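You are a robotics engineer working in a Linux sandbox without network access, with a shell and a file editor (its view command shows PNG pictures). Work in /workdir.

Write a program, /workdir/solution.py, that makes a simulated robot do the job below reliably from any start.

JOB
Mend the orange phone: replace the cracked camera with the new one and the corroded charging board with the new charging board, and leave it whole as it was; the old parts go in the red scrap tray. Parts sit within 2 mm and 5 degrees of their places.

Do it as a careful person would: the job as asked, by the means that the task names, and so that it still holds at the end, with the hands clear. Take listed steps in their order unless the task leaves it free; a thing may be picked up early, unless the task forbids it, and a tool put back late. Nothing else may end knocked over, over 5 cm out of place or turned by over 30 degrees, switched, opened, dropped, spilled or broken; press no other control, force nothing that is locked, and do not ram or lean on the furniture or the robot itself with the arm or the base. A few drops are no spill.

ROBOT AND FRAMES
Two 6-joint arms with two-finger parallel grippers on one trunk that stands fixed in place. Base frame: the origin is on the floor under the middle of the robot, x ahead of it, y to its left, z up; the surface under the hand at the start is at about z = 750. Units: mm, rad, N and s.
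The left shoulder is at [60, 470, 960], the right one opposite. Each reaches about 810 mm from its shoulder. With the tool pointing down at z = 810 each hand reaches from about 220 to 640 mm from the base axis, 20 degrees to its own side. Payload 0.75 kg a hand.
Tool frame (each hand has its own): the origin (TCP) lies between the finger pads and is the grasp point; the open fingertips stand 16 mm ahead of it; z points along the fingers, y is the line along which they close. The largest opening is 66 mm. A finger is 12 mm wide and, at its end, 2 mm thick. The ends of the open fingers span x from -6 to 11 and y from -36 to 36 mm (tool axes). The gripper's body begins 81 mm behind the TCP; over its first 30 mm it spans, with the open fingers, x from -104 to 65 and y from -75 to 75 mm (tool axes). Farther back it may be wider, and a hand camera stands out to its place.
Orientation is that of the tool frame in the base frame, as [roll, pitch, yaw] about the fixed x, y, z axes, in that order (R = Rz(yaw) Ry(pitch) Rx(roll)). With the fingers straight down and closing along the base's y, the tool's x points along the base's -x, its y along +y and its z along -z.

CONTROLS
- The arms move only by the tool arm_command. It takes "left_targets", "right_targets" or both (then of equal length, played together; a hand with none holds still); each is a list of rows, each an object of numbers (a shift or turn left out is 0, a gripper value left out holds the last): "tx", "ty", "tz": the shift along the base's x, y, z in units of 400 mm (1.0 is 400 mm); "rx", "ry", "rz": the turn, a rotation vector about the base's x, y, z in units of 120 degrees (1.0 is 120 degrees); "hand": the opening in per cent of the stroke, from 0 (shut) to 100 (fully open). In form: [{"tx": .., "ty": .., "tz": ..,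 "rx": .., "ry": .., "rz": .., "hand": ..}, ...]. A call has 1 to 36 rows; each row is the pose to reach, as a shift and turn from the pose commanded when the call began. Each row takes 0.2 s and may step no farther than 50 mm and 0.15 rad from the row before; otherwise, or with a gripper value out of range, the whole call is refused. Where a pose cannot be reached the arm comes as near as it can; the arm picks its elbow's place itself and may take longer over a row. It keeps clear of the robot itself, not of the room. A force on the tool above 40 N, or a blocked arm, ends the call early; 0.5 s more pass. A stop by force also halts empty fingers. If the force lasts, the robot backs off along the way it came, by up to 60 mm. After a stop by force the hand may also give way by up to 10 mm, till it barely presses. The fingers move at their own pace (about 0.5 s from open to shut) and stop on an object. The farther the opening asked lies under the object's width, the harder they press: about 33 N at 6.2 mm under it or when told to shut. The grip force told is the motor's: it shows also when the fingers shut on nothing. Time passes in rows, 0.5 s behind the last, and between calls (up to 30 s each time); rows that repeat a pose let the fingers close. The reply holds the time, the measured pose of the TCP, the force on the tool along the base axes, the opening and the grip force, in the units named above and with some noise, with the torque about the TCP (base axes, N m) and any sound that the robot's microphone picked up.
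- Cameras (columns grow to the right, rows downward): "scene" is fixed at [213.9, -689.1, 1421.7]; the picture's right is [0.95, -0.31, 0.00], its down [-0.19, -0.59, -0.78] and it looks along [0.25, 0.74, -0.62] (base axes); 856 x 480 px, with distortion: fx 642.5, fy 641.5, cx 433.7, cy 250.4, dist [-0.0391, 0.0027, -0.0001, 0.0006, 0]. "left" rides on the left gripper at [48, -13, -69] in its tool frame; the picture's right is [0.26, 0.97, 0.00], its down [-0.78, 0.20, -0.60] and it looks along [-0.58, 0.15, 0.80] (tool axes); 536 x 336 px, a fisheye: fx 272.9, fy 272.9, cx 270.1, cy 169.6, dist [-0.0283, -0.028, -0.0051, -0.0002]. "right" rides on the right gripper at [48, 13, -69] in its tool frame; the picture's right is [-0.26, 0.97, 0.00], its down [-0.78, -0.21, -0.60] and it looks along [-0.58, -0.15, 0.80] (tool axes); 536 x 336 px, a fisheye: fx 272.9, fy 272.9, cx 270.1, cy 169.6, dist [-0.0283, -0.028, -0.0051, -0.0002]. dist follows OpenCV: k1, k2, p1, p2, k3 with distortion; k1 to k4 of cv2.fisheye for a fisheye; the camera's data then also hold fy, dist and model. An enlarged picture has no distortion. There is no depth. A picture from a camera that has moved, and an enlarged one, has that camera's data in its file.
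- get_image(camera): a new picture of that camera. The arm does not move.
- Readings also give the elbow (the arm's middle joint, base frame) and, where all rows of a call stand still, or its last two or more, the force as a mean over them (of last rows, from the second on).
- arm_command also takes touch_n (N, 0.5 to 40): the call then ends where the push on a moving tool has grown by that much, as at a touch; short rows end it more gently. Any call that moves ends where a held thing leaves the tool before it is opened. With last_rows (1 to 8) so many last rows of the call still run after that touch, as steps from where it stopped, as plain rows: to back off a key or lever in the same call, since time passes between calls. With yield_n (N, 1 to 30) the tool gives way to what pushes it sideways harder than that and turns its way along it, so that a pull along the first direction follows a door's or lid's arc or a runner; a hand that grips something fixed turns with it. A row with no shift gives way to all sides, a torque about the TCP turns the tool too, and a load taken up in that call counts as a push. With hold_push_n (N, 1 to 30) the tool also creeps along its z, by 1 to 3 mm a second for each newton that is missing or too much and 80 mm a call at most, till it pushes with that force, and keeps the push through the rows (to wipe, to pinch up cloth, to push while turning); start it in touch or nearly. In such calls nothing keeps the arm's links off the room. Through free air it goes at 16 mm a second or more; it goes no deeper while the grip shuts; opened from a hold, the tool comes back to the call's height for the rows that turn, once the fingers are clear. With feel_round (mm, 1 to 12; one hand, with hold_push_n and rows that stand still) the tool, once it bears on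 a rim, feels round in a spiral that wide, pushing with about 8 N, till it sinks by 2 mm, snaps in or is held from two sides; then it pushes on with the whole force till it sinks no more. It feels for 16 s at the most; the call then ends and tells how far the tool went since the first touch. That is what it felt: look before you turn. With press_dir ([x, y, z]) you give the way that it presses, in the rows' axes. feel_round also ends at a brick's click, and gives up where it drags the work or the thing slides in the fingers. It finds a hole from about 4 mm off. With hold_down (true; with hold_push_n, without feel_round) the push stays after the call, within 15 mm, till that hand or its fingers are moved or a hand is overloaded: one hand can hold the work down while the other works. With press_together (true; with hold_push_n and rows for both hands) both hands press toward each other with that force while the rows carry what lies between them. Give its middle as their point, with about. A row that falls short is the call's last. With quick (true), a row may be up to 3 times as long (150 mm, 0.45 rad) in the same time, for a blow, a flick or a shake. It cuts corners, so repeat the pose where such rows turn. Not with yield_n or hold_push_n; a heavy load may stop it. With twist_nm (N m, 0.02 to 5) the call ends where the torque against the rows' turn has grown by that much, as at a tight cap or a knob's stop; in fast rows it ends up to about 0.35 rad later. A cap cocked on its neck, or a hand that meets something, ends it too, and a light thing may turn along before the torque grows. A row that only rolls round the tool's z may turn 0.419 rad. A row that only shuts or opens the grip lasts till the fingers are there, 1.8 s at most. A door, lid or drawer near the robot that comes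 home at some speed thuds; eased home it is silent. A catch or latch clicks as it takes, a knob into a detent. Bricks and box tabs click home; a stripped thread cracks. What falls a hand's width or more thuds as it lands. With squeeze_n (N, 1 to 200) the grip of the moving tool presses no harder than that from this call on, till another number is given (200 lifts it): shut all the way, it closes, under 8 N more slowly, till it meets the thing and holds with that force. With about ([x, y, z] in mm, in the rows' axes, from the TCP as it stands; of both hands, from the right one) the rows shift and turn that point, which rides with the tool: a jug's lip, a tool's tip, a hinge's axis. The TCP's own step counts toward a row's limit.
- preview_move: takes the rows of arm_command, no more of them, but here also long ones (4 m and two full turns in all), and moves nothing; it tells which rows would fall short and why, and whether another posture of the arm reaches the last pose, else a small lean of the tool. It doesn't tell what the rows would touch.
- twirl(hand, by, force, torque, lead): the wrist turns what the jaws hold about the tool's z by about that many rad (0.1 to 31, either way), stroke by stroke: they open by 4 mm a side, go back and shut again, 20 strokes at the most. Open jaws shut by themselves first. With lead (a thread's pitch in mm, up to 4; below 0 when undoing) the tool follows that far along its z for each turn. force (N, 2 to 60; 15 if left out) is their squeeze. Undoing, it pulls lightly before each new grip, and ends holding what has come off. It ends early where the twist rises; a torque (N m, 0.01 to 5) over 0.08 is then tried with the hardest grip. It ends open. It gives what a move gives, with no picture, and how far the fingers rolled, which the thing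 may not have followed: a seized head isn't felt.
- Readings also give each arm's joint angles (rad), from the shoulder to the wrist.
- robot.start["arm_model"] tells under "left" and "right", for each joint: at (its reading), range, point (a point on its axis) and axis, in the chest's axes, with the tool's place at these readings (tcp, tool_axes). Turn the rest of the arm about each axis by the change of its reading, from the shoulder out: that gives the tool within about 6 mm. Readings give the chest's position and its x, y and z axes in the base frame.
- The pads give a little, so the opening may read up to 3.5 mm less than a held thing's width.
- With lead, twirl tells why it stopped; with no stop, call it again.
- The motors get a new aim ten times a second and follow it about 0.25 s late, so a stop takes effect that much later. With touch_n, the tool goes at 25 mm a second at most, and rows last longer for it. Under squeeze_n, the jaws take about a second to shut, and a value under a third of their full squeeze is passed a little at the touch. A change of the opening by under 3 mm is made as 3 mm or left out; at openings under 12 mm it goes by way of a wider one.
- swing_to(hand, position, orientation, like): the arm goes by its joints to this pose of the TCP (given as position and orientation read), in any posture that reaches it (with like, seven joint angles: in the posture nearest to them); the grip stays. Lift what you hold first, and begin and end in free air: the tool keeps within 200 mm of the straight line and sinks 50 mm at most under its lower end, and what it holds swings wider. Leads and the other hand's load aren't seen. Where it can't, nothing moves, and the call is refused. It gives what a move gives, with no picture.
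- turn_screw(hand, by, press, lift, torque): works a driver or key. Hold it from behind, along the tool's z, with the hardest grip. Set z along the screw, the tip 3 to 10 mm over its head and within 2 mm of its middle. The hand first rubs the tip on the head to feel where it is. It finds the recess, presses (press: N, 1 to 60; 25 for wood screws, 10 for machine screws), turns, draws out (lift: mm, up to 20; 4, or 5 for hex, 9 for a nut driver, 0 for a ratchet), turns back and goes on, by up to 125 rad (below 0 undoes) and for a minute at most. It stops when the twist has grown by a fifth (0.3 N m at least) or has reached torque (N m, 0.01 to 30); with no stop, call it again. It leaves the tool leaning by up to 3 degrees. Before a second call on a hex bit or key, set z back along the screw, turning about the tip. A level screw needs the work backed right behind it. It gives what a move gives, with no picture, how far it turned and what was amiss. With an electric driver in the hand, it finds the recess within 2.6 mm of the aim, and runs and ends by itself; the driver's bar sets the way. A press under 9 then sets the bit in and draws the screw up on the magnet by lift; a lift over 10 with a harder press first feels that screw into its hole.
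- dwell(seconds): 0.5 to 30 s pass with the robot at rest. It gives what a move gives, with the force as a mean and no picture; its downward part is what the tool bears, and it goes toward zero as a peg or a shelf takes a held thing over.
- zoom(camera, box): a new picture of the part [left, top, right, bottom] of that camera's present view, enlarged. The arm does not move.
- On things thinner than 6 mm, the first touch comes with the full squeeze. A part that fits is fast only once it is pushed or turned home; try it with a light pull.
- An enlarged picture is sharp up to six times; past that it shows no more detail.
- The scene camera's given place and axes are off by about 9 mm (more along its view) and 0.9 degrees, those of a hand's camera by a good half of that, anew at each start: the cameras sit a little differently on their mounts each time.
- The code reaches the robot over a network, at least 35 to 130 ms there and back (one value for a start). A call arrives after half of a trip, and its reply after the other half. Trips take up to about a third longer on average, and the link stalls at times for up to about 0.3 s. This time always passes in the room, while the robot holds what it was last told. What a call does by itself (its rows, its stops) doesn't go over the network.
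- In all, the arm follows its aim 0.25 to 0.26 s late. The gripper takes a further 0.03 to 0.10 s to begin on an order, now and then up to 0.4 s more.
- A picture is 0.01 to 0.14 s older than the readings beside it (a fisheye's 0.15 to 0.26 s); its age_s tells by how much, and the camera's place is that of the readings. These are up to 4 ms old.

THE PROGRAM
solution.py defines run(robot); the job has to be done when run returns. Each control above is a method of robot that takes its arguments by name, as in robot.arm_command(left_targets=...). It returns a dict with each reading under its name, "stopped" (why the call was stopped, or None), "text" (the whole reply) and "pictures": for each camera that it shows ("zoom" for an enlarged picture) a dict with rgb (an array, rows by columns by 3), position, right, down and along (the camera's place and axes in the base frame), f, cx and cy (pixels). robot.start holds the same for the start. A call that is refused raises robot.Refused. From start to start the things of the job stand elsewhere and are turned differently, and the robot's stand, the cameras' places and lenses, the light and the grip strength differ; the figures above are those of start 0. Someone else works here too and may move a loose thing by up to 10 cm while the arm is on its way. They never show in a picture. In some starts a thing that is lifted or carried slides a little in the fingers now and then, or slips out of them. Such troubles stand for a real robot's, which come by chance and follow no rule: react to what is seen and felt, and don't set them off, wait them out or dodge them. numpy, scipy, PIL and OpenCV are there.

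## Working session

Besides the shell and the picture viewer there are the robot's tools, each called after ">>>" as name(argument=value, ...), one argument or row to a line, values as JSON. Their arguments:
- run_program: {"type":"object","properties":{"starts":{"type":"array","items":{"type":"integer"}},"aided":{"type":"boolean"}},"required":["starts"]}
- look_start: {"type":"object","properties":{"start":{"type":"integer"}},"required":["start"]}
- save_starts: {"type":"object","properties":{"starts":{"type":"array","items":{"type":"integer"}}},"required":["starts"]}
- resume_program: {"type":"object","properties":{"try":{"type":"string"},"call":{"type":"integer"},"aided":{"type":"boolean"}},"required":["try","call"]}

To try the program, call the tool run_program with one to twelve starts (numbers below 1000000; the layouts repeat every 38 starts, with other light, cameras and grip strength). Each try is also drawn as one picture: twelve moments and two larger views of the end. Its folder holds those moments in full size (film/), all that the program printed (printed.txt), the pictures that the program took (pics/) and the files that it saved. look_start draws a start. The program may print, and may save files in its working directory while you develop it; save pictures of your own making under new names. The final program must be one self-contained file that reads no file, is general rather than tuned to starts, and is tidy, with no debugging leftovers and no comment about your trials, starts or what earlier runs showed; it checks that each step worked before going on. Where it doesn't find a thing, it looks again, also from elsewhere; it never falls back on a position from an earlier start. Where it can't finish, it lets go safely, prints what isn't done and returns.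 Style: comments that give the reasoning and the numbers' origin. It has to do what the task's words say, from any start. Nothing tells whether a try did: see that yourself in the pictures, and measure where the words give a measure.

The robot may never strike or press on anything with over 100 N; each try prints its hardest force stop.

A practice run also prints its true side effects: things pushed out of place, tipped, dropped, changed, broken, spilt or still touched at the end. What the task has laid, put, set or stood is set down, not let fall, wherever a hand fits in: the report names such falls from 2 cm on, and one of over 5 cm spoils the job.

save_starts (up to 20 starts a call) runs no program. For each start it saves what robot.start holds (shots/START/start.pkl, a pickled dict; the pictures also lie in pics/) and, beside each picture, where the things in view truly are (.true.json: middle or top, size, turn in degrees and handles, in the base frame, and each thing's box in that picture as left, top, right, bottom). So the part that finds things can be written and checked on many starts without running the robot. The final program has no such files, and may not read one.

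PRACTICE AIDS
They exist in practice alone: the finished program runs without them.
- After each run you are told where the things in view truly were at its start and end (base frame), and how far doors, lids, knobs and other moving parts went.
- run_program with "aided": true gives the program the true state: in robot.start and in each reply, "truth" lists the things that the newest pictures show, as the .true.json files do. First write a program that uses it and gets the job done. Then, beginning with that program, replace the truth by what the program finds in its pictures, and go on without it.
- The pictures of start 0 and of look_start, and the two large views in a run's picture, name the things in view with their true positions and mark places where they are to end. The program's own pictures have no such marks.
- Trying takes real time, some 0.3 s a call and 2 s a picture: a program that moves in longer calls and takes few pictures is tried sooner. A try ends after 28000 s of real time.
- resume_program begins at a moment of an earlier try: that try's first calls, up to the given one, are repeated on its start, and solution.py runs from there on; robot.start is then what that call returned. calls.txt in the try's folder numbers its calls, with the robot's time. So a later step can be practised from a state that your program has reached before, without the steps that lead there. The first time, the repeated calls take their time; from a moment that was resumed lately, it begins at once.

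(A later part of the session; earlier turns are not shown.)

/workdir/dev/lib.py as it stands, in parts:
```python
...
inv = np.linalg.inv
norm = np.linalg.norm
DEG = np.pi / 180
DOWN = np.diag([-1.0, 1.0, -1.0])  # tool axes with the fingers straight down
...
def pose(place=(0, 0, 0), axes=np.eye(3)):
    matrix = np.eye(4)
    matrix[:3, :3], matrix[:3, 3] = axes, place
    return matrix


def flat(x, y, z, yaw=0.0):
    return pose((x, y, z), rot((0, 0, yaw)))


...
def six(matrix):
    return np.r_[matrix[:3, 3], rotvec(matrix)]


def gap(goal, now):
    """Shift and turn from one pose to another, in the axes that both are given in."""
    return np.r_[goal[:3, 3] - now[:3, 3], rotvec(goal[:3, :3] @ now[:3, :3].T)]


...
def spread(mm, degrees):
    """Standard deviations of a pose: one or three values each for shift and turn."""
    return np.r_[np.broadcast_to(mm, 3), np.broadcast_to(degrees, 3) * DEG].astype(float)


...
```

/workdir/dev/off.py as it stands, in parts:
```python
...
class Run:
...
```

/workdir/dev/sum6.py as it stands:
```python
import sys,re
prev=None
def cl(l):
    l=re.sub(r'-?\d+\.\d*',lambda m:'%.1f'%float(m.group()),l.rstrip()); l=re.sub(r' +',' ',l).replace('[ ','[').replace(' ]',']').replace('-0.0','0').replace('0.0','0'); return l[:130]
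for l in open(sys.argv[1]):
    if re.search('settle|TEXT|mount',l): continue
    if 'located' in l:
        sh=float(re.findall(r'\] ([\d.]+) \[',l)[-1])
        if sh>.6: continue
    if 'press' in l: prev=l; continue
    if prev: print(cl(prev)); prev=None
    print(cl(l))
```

View /workdir/pics/t.png

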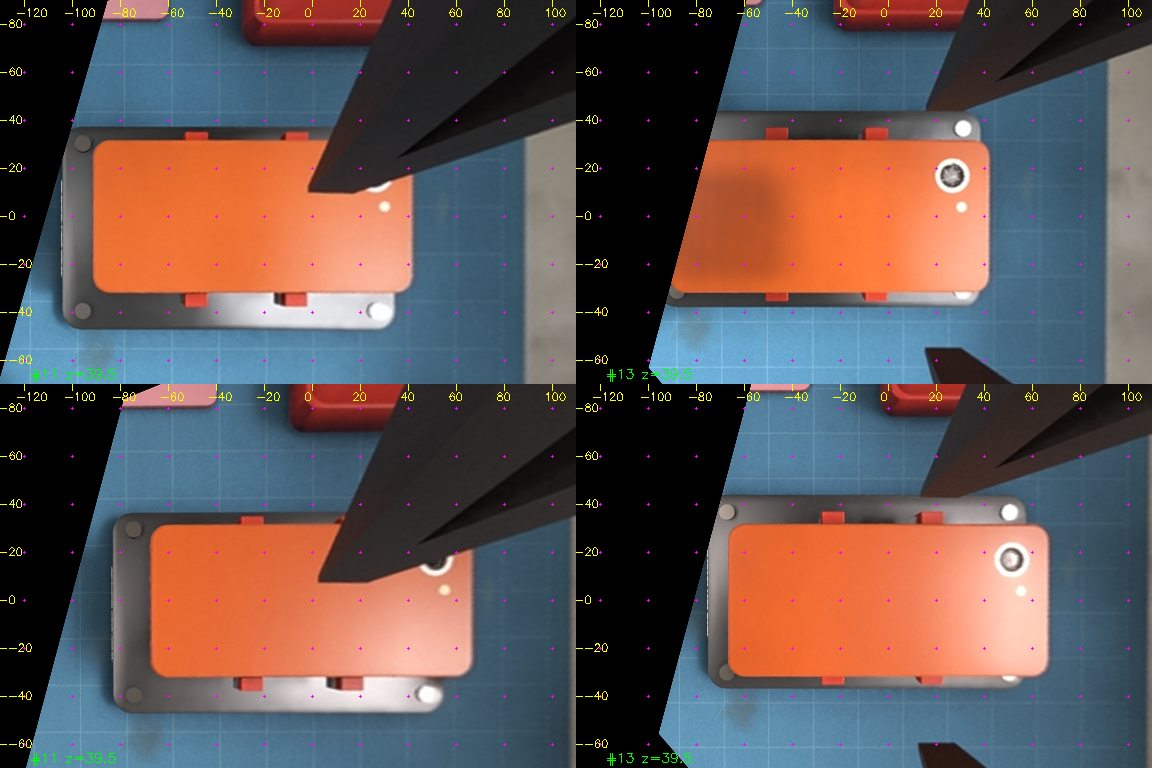

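```bash
cd /workdir && cat > dev/t.py <<'E'
from off import *
for name,P,f in (('012_start4',(450,-194),183),('010_start11',(450,-144),0),('009_start0',(450,-94),0)):
    R=Run(name,f); last=None; n=0
    for k,v in R.views.items():
        if not v.known: continue
        j=k-1
        while 'right_position' not in R.replies[j][2]: j-=1
        r=R.replies[j][2]; rd=flat(-P[0],-P[1],-750)@pose(r['right_position'],Rotation.from_euler('xyz',r['right_orientation']).as_matrix())
        T=v.extra[0]
        if last is not None and norm(gap(T,last)/spread(90,25))<1: continue
        last=T; n+=1
        if n<13: print(name,k,T[:3,3].round(0),(gap(T,pose(axes=DOWN))[3:]/DEG).round(0),'|',(gap(T,rd)/spread(1,1)).round(1),'tool',(six(inv(rd)@T)/spread(1,1)).round(1))
E
python3 dev/t.py; for s in 4 11; do python3 dev/sum6.py runs/013_start$s/out.txt | grep -v "^.* located" | awk '/=====/{print} /TRY/{t=$0; sub(/^\[[0-9]*\] TRY /,"",t)} /sunk/{s=$0; sub(/^.*sunk /,"",s); sub(/\] .*\] \[/,"] [",s)} /press/{p=$3 " " $NF} /END/{e=$0; sub(/^.*END /,"",e); print t, "|", p, "|", e; p=""} /FELT/{print t, $0} /grip/{print}' | head -48; done
```

```text
012_start4 185 [-58.  98. 107.] [ 0. -0. -0.] | [-1.9  1.4 -0.3  1.4  0.   3.8] tool [ 2.   1.3  0.2 -1.4  0.  -3.8]
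012_start4 192 [-72. 146.  55.] [  0. -20.   0.] | [-2.1  1.  -0.4 -0.1  0.7  3.5] tool [ 2.2  0.9 -0.4 -1.1  0.7 -3.3]
012_start4 196 [-48. 148.  57.] [-0.  0. 70.] | [-1.3  1.3 -0.1  1.1  0.5  3.8] tool [-0.6  1.7  0.1 -0.8 -0.8 -3.8]
012_start4 200 [-48. 142.  54.] [  0.  -0. -60.] | [-1.6  1.6  0.2  1.7  0.3  3.8] tool [ 2.2 -0.7 -0.3 -0.6  1.6 -3.8]
012_start4 204 [-132.  146.   53.] [ 0. -0.  0.] | [-1.6  1.9  0.4  1.4  0.4  3.5] tool [ 1.7  1.8 -0.4 -1.4  0.4 -3.5]
012_start4 208 [-132.  149.   58.] [ 0. -0. 70.] | [-1.3  1.5  0.   1.2  0.3  3.6] tool [-0.9  1.8 -0.1 -0.7 -1.  -3.6]
012_start4 212 [-134.  140.   56.] [ -1.   0. -60.] | [-1.3  2.1  0.1  1.6  0.6  3.5] tool [ 2.4 -0.2 -0.2 -0.3  1.6 -3.5]
012_start4 216 [-97. 145.  85.] [-0. -0. -0.] | [-1.8  2.2 -0.4  1.   0.3  3.8] tool [ 2.   2.1  0.3 -1.   0.3 -3.8]
012_start4 225 [ 39. 130.  85.] [  0. -10.  -0.] | [-1.8  0.8 -0.4  0.7  0.3  4. ] tool [ 1.9  0.7  0.1 -1.4  0.3 -3.8]
012_start4 227 [ 50. 110.  76.] [ 5. -9. 60.] | [-1.2  0.9  0.3  0.8 -0.6  3.7] tool [-0.1  1.5 -0.2 -0.5 -0.9 -3.7]
012_start4 229 [ 27. 144. 126.] [  0. -20.   0.] | [-2.1  0.3 -0.2  0.1  0.3  3.9] tool [ 2.1  0.2 -0.5 -1.4  0.3 -3.6]
012_start4 232 [ 4.  1. 91.] [-0.  0. -0.] | [-0.9  1.6 -0.9  1.3  0.2  3.6] tool [ 1.   1.6  0.9 -1.3  0.2 -3.6]
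010_start11 11 [-27. -42. 122.] [ 1. -3. -1.] | [ 1.7 -0.7 -0.7 -1.6  0.1  1.8] tool [-1.7 -0.7  0.7  1.5  0.1 -1.9]
010_start11 18 [26. -3. 78.] [ 1. 19.  1.] | [ 1.  -1.1 -0.7 -1.4  0.1  1.6] tool [-1.2 -1.1  0.3  1.8  0.1 -1. ]
010_start11 22 [26. 18. 73.] [-1. -0. 70.] | [ 1.4 -0.7 -0.3 -2.1  0.2  1.7] tool [ 0.1 -1.6  0.3  0.5  2.  -1.8]
010_start11 26 [-36. -20.  78.] [  0.   0. -75.] | [ 1.7 -1.4 -0.5 -1.  -0.1  1.9] tool [-1.7  1.4  0.5  0.2 -1.  -1.9]
010_start11 30 [ 3.  0. 94.] [ 0. -0.  0.] | [ 1.3 -1.3 -0.8 -1.5 -0.1  1.7] tool [-1.4 -1.3  0.8  1.5 -0.1 -1.7]
010_start11 49 [   2. -117.   32.] [-0. -0. -1.] | [ 0.2 -0.  -0.  -1.5  0.4  2.2] tool [-0.2 -0.   0.   1.5  0.4 -2.2]
010_start11 57 [-31.  -1.  70.] [-1. -0.  0.] | [ 1.4 -0.9 -0.3 -1.5 -0.   1.9] tool [-1.4 -0.8  0.3  1.5 -0.  -1.9]
010_start11 60 [29.  1. 75.] [-0. 20.  0.] | [ 0.9 -0.8 -1.  -1.6  0.1  1.4] tool [-1.2 -0.8  0.6  1.9  0.1 -0.8]
010_start11 66 [32. 17. 76.] [ 1.  1. 70.] | [ 1.9 -1.   0.2 -1.9  0.4  1.7] tool [ 0.2 -2.2 -0.2  0.2  1.9 -1.7]
010_start11 72 [-35. -16.  77.] [ -0.   0. -75.] | [ 1.5 -1.  -0.5 -1.1 -0.3  1.9] tool [-1.3  1.3  0.4  0.  -1.2 -1.9]
010_start11 78 [ 3.  0. 95.] [ 0. -0. -0.] | [ 1.4 -0.6 -1.  -1.7  0.   1.7] tool [-1.4 -0.5  1.   1.7  0.  -1.7]
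010_start11 99 [-116. -115.   32.] [ 0. -0. -0.] | [ 0.8 -0.4 -0.3 -1.3  0.4  2.5] tool [-0.8 -0.4  0.3  1.3  0.4 -2.5]
009_start0 11 [-34. -37. 120.] [ 1. -3. -2.] | [ 1.7  6.5 -4.6 -4.1 -5.6  0.4] tool [-1.6  6.2  5.1  3.9 -5.7 -0.7]
009_start0 47 [   2. -125.   38.] [-1. -1. -1.] | [ 0.7  6.1 -3.1 -4.6 -4.4  1.8] tool [-0.6  5.9  3.4  4.5 -4.5 -1.8]
009_start0 57 [ -1.   1. 125.] [ 0.  0. -0.] | [ 1.1  6.6 -5.9 -4.8 -5.9 -0.9] tool [-1.9  6.   6.3  4.8 -5.9  0.9]
[13] ===== back
[23] grip tip [0 -0.2 35.0] rv [-0.1 0.1 0] F [-0.8 -1.5 4.7] open 62.9 27.9
[31] ===== battery
[42] grip tip [-5.1 -0.2 34.7] rv [-0.1 -0.1 0] F [-3.2 -1.8 -1.1] open 52.9 27.9
(0, 0, 0) True z 2.8 [0 -0.1 0.8 -0.2 0 0.1] [] | 5 ['snap'] | [0.1 0.2 -0.1 -0.1 0.1 0.1] ['snap']
(0.7, 0, 0) True z 2.8 [0.4 -0.1 0.8 -0.2 0.1 0.1] [] | 5 ['snap'] | [0 0 0 -0.2 0.1 0.1] ['snap']
(-0.7, 0, 0) True z 2.7 [-0.4 0 0.8 0.1 -0.1 -0.1] [] | 9 ['snap'] | [0 0 0 0.2 -0.1 -0.2] ['snap']
(0, 0.7, 0) False z 1.9 [-0.1 0.3 0.8 0.1 0 0] [] | 5 ['snap'] | [0 0 0 0.1 0 0] ['snap']
(0, 0, 0) True z 2.7 [0 0 0.8 0.1 0 -0.1] [] | 5 ['snap'] | [0 0 0 0 0.1 0] ['snap']
(1.4, 0, 0) False z 1.7 [0.3 -0.5 0.8 -0.4 -0.1 0] [] | 9 ['snap'] | [0 0 0 -0.2 0 -0.1] ['snap']
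(-1.4, 0, 0) True z 3.3 [-1.1 -0.3 0.8 -0.1 0 -0.1] [] | 9 ['snap'] | [0 0 0 0 0 -0.2] ['snap']
(0, -1.4, 0) False z 2.3 [-0.2 -0.8 0.8 0 0 -0.1] [] | 9 ['snap'] | [0 0 0 0.1 0 -0.2] ['snap']
(0, 0, 1) True z 2.4 [0 0.1 0.8 -0.1 0.2 1.1] [] | 9 ['snap'] | [0 0 0 0 0.4 1.1] ['snap']
(1, 1, 0) False z 2.8 [-0.3 0.2 0.8 -0.1 0.4 0] [] | 9 ['snap'] | [0 0 0 -0.1 0.4 0] ['snap']
(2.2, 0, 0) False z 3.8 [2.5 -0.3 0.8 -0.3 0 0] [] | 24 [] | [3.9 0.9 1.2 0.2 -0.1 -0.1] []
(0, 2.2, 0) False z 2.9 [-0.6 2.3 0.8 0.3 0.1 0] [] | 24 [] | [-0.3 2.8 -0.1 0.5 0.4 -0.4] []
(0, 0, -2) True z 1.8 [-0.1 0.2 0.8 0.2 -0.2 -2.1] [] | 24 [] | [-0.1 0.3 0.1 0.3 0.1 -2.1] []
(1.5, 1, 0) feel True z 2.6 [1.6 0.9 0.8 -0.4 0 0.1] [] [290] FELT [0.3 1.2 -0.9 0.8 -1.7 -0.1] [-0.3 1.7 2.5] [] 395.2
(-1.2, -1.2, 0) feel False z 3.0 [-1.5 -0.8 0.8 0.3 0.4 0] [] [308] FELT [7.4 5.4 -0.9 2.0 -1.9 0.1] [2.6 1.7 8.7] [] 438.9
(0, 0, 0) feel True z 2.7 [-0.3 0.2 0.8 0.1 0.1 -0.1] [] [326] FELT [-1.2 -0.1 -0.2 1.5 -2.7 -0.8] [14.8 6.7 7.7] [] 481.4
[333] ===== speaker
[344] grip tip [-51.3 0.5 35.2] rv [0.1 0.1 -1.4] F [5.6 4.7 0.4] open 19.0 28.0
(0, 0, 0) True z 3.4 [-0.3 0.1 0.8 -0.4 0.1 0.1] [] | 24 ['snap'] | [-0.4 -0.8 -1.6 -0.3 0.7 0] ['snap']
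(0.7, 0, 0) True z 2.6 [0.5 0.1 0.8 -0.5 0.1 -0.2] [] | 9 ['snap'] | [-0.1 0 0 -0.7 0.6 -0.1] ['snap']
(-0.7, 0, 0) True z 2.6 [-0.5 -0.2 0.8 -0.2 -0.1 0] [] | 24 [] | [-0.3 -0.5 1.1 -0.1 0.2 -0.2] []
(0, 0.7, 0) True z 2.3 [-0.1 0.5 0.8 -0.2 0.1 0.1] [] | 24 [] | [-0.2 0.3 0.9 0 0.2 0] []
(0, 0, 0) False z 2.8 [-0.9 -0.7 0.8 0 0.5 0.2] [] | 24 [] | [-0.5 -0.4 1.2 0 0.6 0.1] []
(1.4, 0, 0) False z 4.2 [2.6 1.6 0.8 0.3 -0.2 0] [] | 24 [] | [3.4 1.6 1.1 0.3 0.2 -0.1] []
(-1.4, 0, 0) False z 2.6 [-1.0 -0.8 0.8 0 0.2 0.1] [] | 24 [] | [-0.4 0 0.8 0.2 0.2 0] []
(0, -1.4, 0) True z 3.3 [-0.4 -1.7 0.8 -0.2 0.4 -0.1] [] | 5 ['snap'] | [-0.1 -0.6 0.5 -0.4 0.6 0.1] ['snap']
(0, 0, 1) True z 2.0 [0.1 -0.2 0.8 -0.2 -0.1 0.9] [] | 24 [] | [0 0 0.5 0.1 0.1 0.7] []
(1, 1, 0) True z 2.1 [1.0 1.1 0.8 0.2 0.1 -0.1] [] | 24 [] | [0.7 0.9 0.5 0.3 0.3 -0.2] []
(2.2, 0, 0) True z 3.4 [2.4 -0.4 0.8 -0.3 0.1 0.2] [] | 24 [] | [2.5 0 0.7 -0.1 0.3 0.1] []
(0, 2.2, 0) True z 2.6 [0.1 2.5 0.8 0 0.2 0] [] | 24 [] | [0.8 2.5 0.9 0.4 0.2 0] []
(0, 0, -2) True z 2.4 [-0.1 0.3 0.8 0.3 0.3 -1.9] [] | 24 [] | [0 0.1 0.6 0.3 0.4 -1.9] []
(1.5, 1, 0) feel True z 2.8 [1.7 0.8 0.8 0.1 0.1 -0.1] [] [604] FELT [5.8 3.9 0.3 1.1 -1.6 -1.1] [-4.8 -6.4 13.7] [] 874.5
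(-1.2, -1.2, 0) feel True z 2.9 [-1.0 -1.1 0.8 -0.1 -0.2 -0.2] [] [611] FELT [-0.1 0.5 -0.6 0 -0.4 -0.2] [2.2 1.9 2.4] ['snap'] 884.5
(0, 0, 0) feel True z 2.8 [0.2 0.1 0.8 -0.3 -0.1 -0.2] [] [622] FELT [0.2 0.5 -0.9 0.4 -0.8 0.2] [2.0 2.2 1.1] ['snap'] 907.5
[13] ===== back
[24] grip tip [0.6 0.6 37.7] rv [-0.2 -0.1 -0.1] F [2.0 1.2 1.0] open 63.0 27.6
[32] ===== battery
[40] grip tip [-4.6 0 34.8] rv [0.2 0 -0.1] F [1.6 1.6 6.0] open 52.9 27.9
[49] ===== speaker
[65] grip tip [-50.5 0.1 34.8] rv [-0.3 0 0.1] F [-0.5 -0.3 0.1] open 57.1 27.9
[73] ===== cover
[89] grip tip [47.2 0.1 35.0] rv [-0.1 0 0] F [7.8 4.1 7.3] open 56.9 27.8
(0, 0, 0) True z 2.2 [0.1 -0.2 0.8 -0.1 -0.1 -0.2] [] | 9 ['snap'] | [-0.1 0 0 -0.1 0 -0.3] ['snap']
(0.7, 0, 0) False z 1.8 [0.4 0.1 0.8 -0.4 -0.1 -0.1] [] | 15 ['snap'] | [0 0 -0.3 -0.3 0.3 -0.2] ['snap']
(-0.7, 0, 0) True z 2.9 [-0.5 0.1 0.8 0 0 0.2] [] | 9 ['snap'] | [0 0 -0.1 -0.3 0.5 0.2] ['snap']
(0, 0.7, 0) False z 2.0 [-0.6 0.2 0.8 -0.3 0.2 0] [] | 15 ['snap'] | [0 0 -0.2 -0.4 0.6 -0.1] ['snap']
(0, 0, 0) False z 1.3 [0 0.2 0.8 -0.2 -0.3 0.1] [] | 9 ['snap'] | [0 0 -0.1 -0.1 -0.1 0] ['snap']
(1.4, 0, 0) False z 2.6 [3.5 0 0.8 -0.4 -0.7 -0.3] [] | 24 [] | [4.6 0.4 0.2 0.1 -0.7 -0.6] []
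(-1.4, 0, 0) False z 1.2 [-0.4 -0.6 0.8 0.2 0.2 -0.1] [] | 9 ['snap'] | [0.2 0 -1.1 0.4 0.1 0] ['snap']
(0, -1.4, 0) False z 3.0 [-0.1 -0.4 0.8 0 -0.3 0.1] [] | 5 ['snap'] | [0 0 0 -0.1 -0.1 0.2] ['snap']
(0, 0, 1) True z 2.7 [0.1 0.1 0.8 0.1 0 1.1] [] | 9 ['snap'] | [0 0 0 0.1 0.1 1.1] ['snap']
(1, 1, 0) False z 1.0 [0.2 0.4 0.8 -0.1 0.1 -0.1] [] | 24 ['snap'] | [0.1 0.1 -0.5 0.2 0.5 -0.3] ['snap']
(2.2, 0, 0) False z 1.3 [3.5 -0.2 0.8 -0.4 -0.6 0] [] | 24 [] | [4.6 0.6 0.5 -0.1 -0.5 0] []
(0, 2.2, 0) False z 3.6 [0.1 2.4 0.8 0.3 0.2 -0.3] [] | 24 [] | [0.6 2.8 0.4 0.2 0.1 -0.1] []
(0, 0, -2) True z 1.9 [0.3 0.1 0.8 -0.5 0.1 -2.0] [] | 24 [] | [0.3 0.5 0.2 -0.2 -0.1 -2.1] []
(1.5, 1, 0) feel True z 2.3 [1.6 1.1 0.8 -0.1 -0.3 -0.2] [] [363] FELT [-0.7 -1.2 -0.2 2.0 -3.0 1.2] [14.3 9.8 8.3] [] 526.2
(-1.2, -1.2, 0) feel False z 3.2 [-2.3 -0.8 0.8 0.2 0.3 -0.1] [] [381] FELT [0.9 0.5 0.4 0.6 0 0.3] [-18.0 -12.4 14.5] [] 569.5
(0, 0, 0) feel False z 0.8 [-0.2 0.2 0.8 0.1 0.1 -0.1] [] [399] FELT [-1.5 1.2 -0.2 0.2 -1.8 -3.7] [12.5 -1.9 9.9] [] 612.1
[406] ===== camera
[421] grip tip [52.1 16.2 33.6] rv [0 -0.2 -0.1] F [2.3 1.3 3.4] open 0 22.3
(0, 0, 0) False z 3.2 [0.7 0.8 0.8 0.5 0 0] [] | 24 [] | [0.9 1.1 0.1 1.0 0 -0.1] []
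(0.7, 0, 0) False z 2.1 [0.7 -0.3 0.8 0.1 0.3 0.1] [] | 24 [] | [0.1 -0.4 0.1 0.4 0.6 -0.1] []
(-0.7, 0, 0) True z 2.7 [-0.4 0 0.8 -0.1 -0.1 0] [] | 24 [] | [-1.2 -0.5 -1.1 0.1 0.2 -0.3] []
(0, 0.7, 0) True z 2.7 [-0.2 1.0 0.8 0.2 0.4 0.1] [] | 24 [] | [-0.3 0.7 0.7 0.3 0.7 0] []
(0, 0, 0) False z 1.6 [0.5 0.7 0.8 0.3 0.4 0.2] [] | 24 [] | [0.3 0.9 0 0.7 0.1 -0.1] []
(1.4, 0, 0) True z 3.3 [1.3 0.3 0.8 0.4 0.2 -0.1] [] | 24 [] | [1.5 -0.4 0.1 0.3 0.3 -0.1] []
(-1.4, 0, 0) False z 2.1 [-1.1 0.2 0.8 0.3 0.2 -0.1] [] | 24 [] | [-1.1 0.4 -0.4 0.5 0.2 -0.2] []
(0, -1.4, 0) True z 3.1 [0.2 -1.4 0.8 0.1 -0.2 -0.1] [] | 24 [] | [0.7 -1.5 0.1 0.3 -0.4 -0.2] []
(0, 0, 1) False z 0.3 [0.6 0.3 0.8 -0.2 -0.4 1.1] [] | 24 [] | [1.1 0.5 0 0.2 -0.6 0.8] []
(1, 1, 0) True z 2.5 [1.0 0.8 0.8 -0.2 -0.1 0.1] [] | 24 [] | [1.1 0.7 0 0 0 -0.2] []
(2.2, 0, 0) True z 2.3 [2.3 -0.2 0.8 0 0 0.1] [] | 24 [] | [1.5 -0.8 0.1 -0.1 0.2 -0.1] []
(0, 2.2, 0) True z 2.6 [-0.2 2.1 0.8 0.1 -0.1 0] [] | 24 [] | [1.7 3.0 2.2 0.2 -0.5 -0.2] []
(0, 0, -2) False z 2.9 [0.6 -0.2 0.8 -0.3 -0.2 -2.0] [] | 24 [] | [0.8 -0.6 0.1 -0.2 0 -2.2] []
(1.5, 1, 0) feel True z 2.3 [1.7 1.2 0.8 0.2 0 0] [] [707] FELT [6.8 5.2 -0.5 1.3 -1.5 0] [-13.3 -10.6 13.3] [] 1058.5
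(-1.2, -1.2, 0) feel True z 3.1 [-1.2 -1.1 0.8 0.1 0.1 0] [] [722] FELT [0.6 0.2 -0.5 1.1 -0.9 -0.1] [-9.0 -6.6 12.7] [] 1096.1
(0, 0, 0) feel True z 2.3 [0.2 -0.1 0.8 0.1 -0.2 -0.1] [] [734] FELT [1.4 0.6 -0.2 0.7 -0.9 -0.9] [-13.7 -10.1 14.7] [] 1129.3
```

```bash
cd /workdir && cat > dev/t.py <<'E'
from off import *
R=Run('013_start11')
last={}
for k,v in R.views.items():
    for t in v.truth or []:
        if t['name'] in('phone back','slim battery','speaker housing','scrap tray','new camera','new charging board') :
            c=np.array(t['centre'])
            if t['name'] not in last or norm(c-last[t['name']])>4: print(k,t['name'],c,t['yaw'],t['tilt']); last[t['name']]=c
E
python3 dev/t.py; grep -n "TEXT" runs/013_start11/out.txt | head -12 | cut -c1-200; python3 dev/sum6.py runs/013_start11/out.txt | head -20
```

```text
4 new camera [401.   1. 764.] -90.0 0
4 new charging board [338.   0. 763.] -87.0 0
4 phone back [ 450. -144.  786.] -90.0 0
4 scrap tray [520.   1. 760.] -90.0 0
34 speaker housing [ 399. -144.  786.] -90.0 0
34 slim battery [ 445. -144.  786.] -90.0 0
34 phone back [ 448. -259.  753.] -90.0 0
51 slim battery [ 423. -162.  790.] -91.0 6
66 slim battery [ 424. -215.  758.] -113.0 8
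66 phone back [ 451. -282.  753.] -84.0 0
14:[24]    TEXT None ['heard: pop']
28:[43]    TEXT None ['heard: pop']
30:[45]    TEXT stopped in row 5 (right hand): the held thing left the tool; the commanded pose is now the measured one ['stopped in row 5 (right hand): the held thing left the tool; the commanded pos
44:[68]    TEXT None ['heard: pop']
56:[92]    TEXT None ['heard: pop']
63:[100]    TEXT None ['heard: snap']
67:[104]    TEXT None ['heard: pop']
75:[123]    TEXT None ['heard: snap']
79:[127]    TEXT None ['heard: pop']
86:[139]    TEXT None ['heard: snap']
90:[143]    TEXT None ['heard: pop']
98:[162]    TEXT None ['heard: snap']
[13] ===== back
[18] found [0 0 0 0.1 0 0] 0.7
[21] down tip [-0.3 -0.2 34.5] rv [-0.3 0.1 -0.1] F [-2.0 -0.8 2.8] open 65.9 0
[24] grip tip [0.6 0.6 37.7] rv [-0.2 -0.1 -0.1] F [2.0 1.2 1.0] open 63.0 27.6
[27] pull ['pop'] [0.6 0.1 8.8 0 0.1 -0.1]
[32] ===== battery
[37] found [0.2 0.1 -0.3 -0.1 -0.1 -0.1] 0.9
[39] down tip [-4.5 0.4 35.1] rv [0 -0.1 -0.1] F [0.9 1.0 3.4] open 60.9 0
[40] grip tip [-4.6 0 34.8] rv [0.2 0 -0.1] F [1.6 1.6 6.0] open 52.9 27.9
[43] pull ['pop'] [-0.1 0.6 7.5 0 0.3 -0.1]
[45] STOPPED stopped in row 5 (right hand): the held thing left the tool; the commanded pose is now the measured one
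[49] ===== speaker
[54] found [0 -0.1 0 0 -0.1 0.3] 0.7
[60] down tip [-49.0 -2.1 38.5] rv [-0.2 0 -0.1] F [-1.4 -1.9 8.3] open 65.5 1.0
[62] down tip [-51.1 -0.2 34.6] rv [-0.3 0.1 0.2] F [-1.7 -0.5 2.7] open 65.1 0.1
[65] grip tip [-50.5 0.1 34.8] rv [-0.3 0 0.1] F [-0.5 -0.3 0.1] open 57.1 27.9
[68] pull ['pop'] [0.8 1.3 9.8 0.2 -0.2 0.3]
[73] ===== cover
[78] found [-0.1 0.1 0.3 -0.1 -0.2 -0.1] 0.9
[88] down tip [46.9 0.2 35.3] rv [-0.1 0.2 0] F [0.3 -0.2 1.7] open 65.9 0.1Exception ignored on flushing sys.stdout:
BrokenPipeError: [Errno 32] Broken pipe
```

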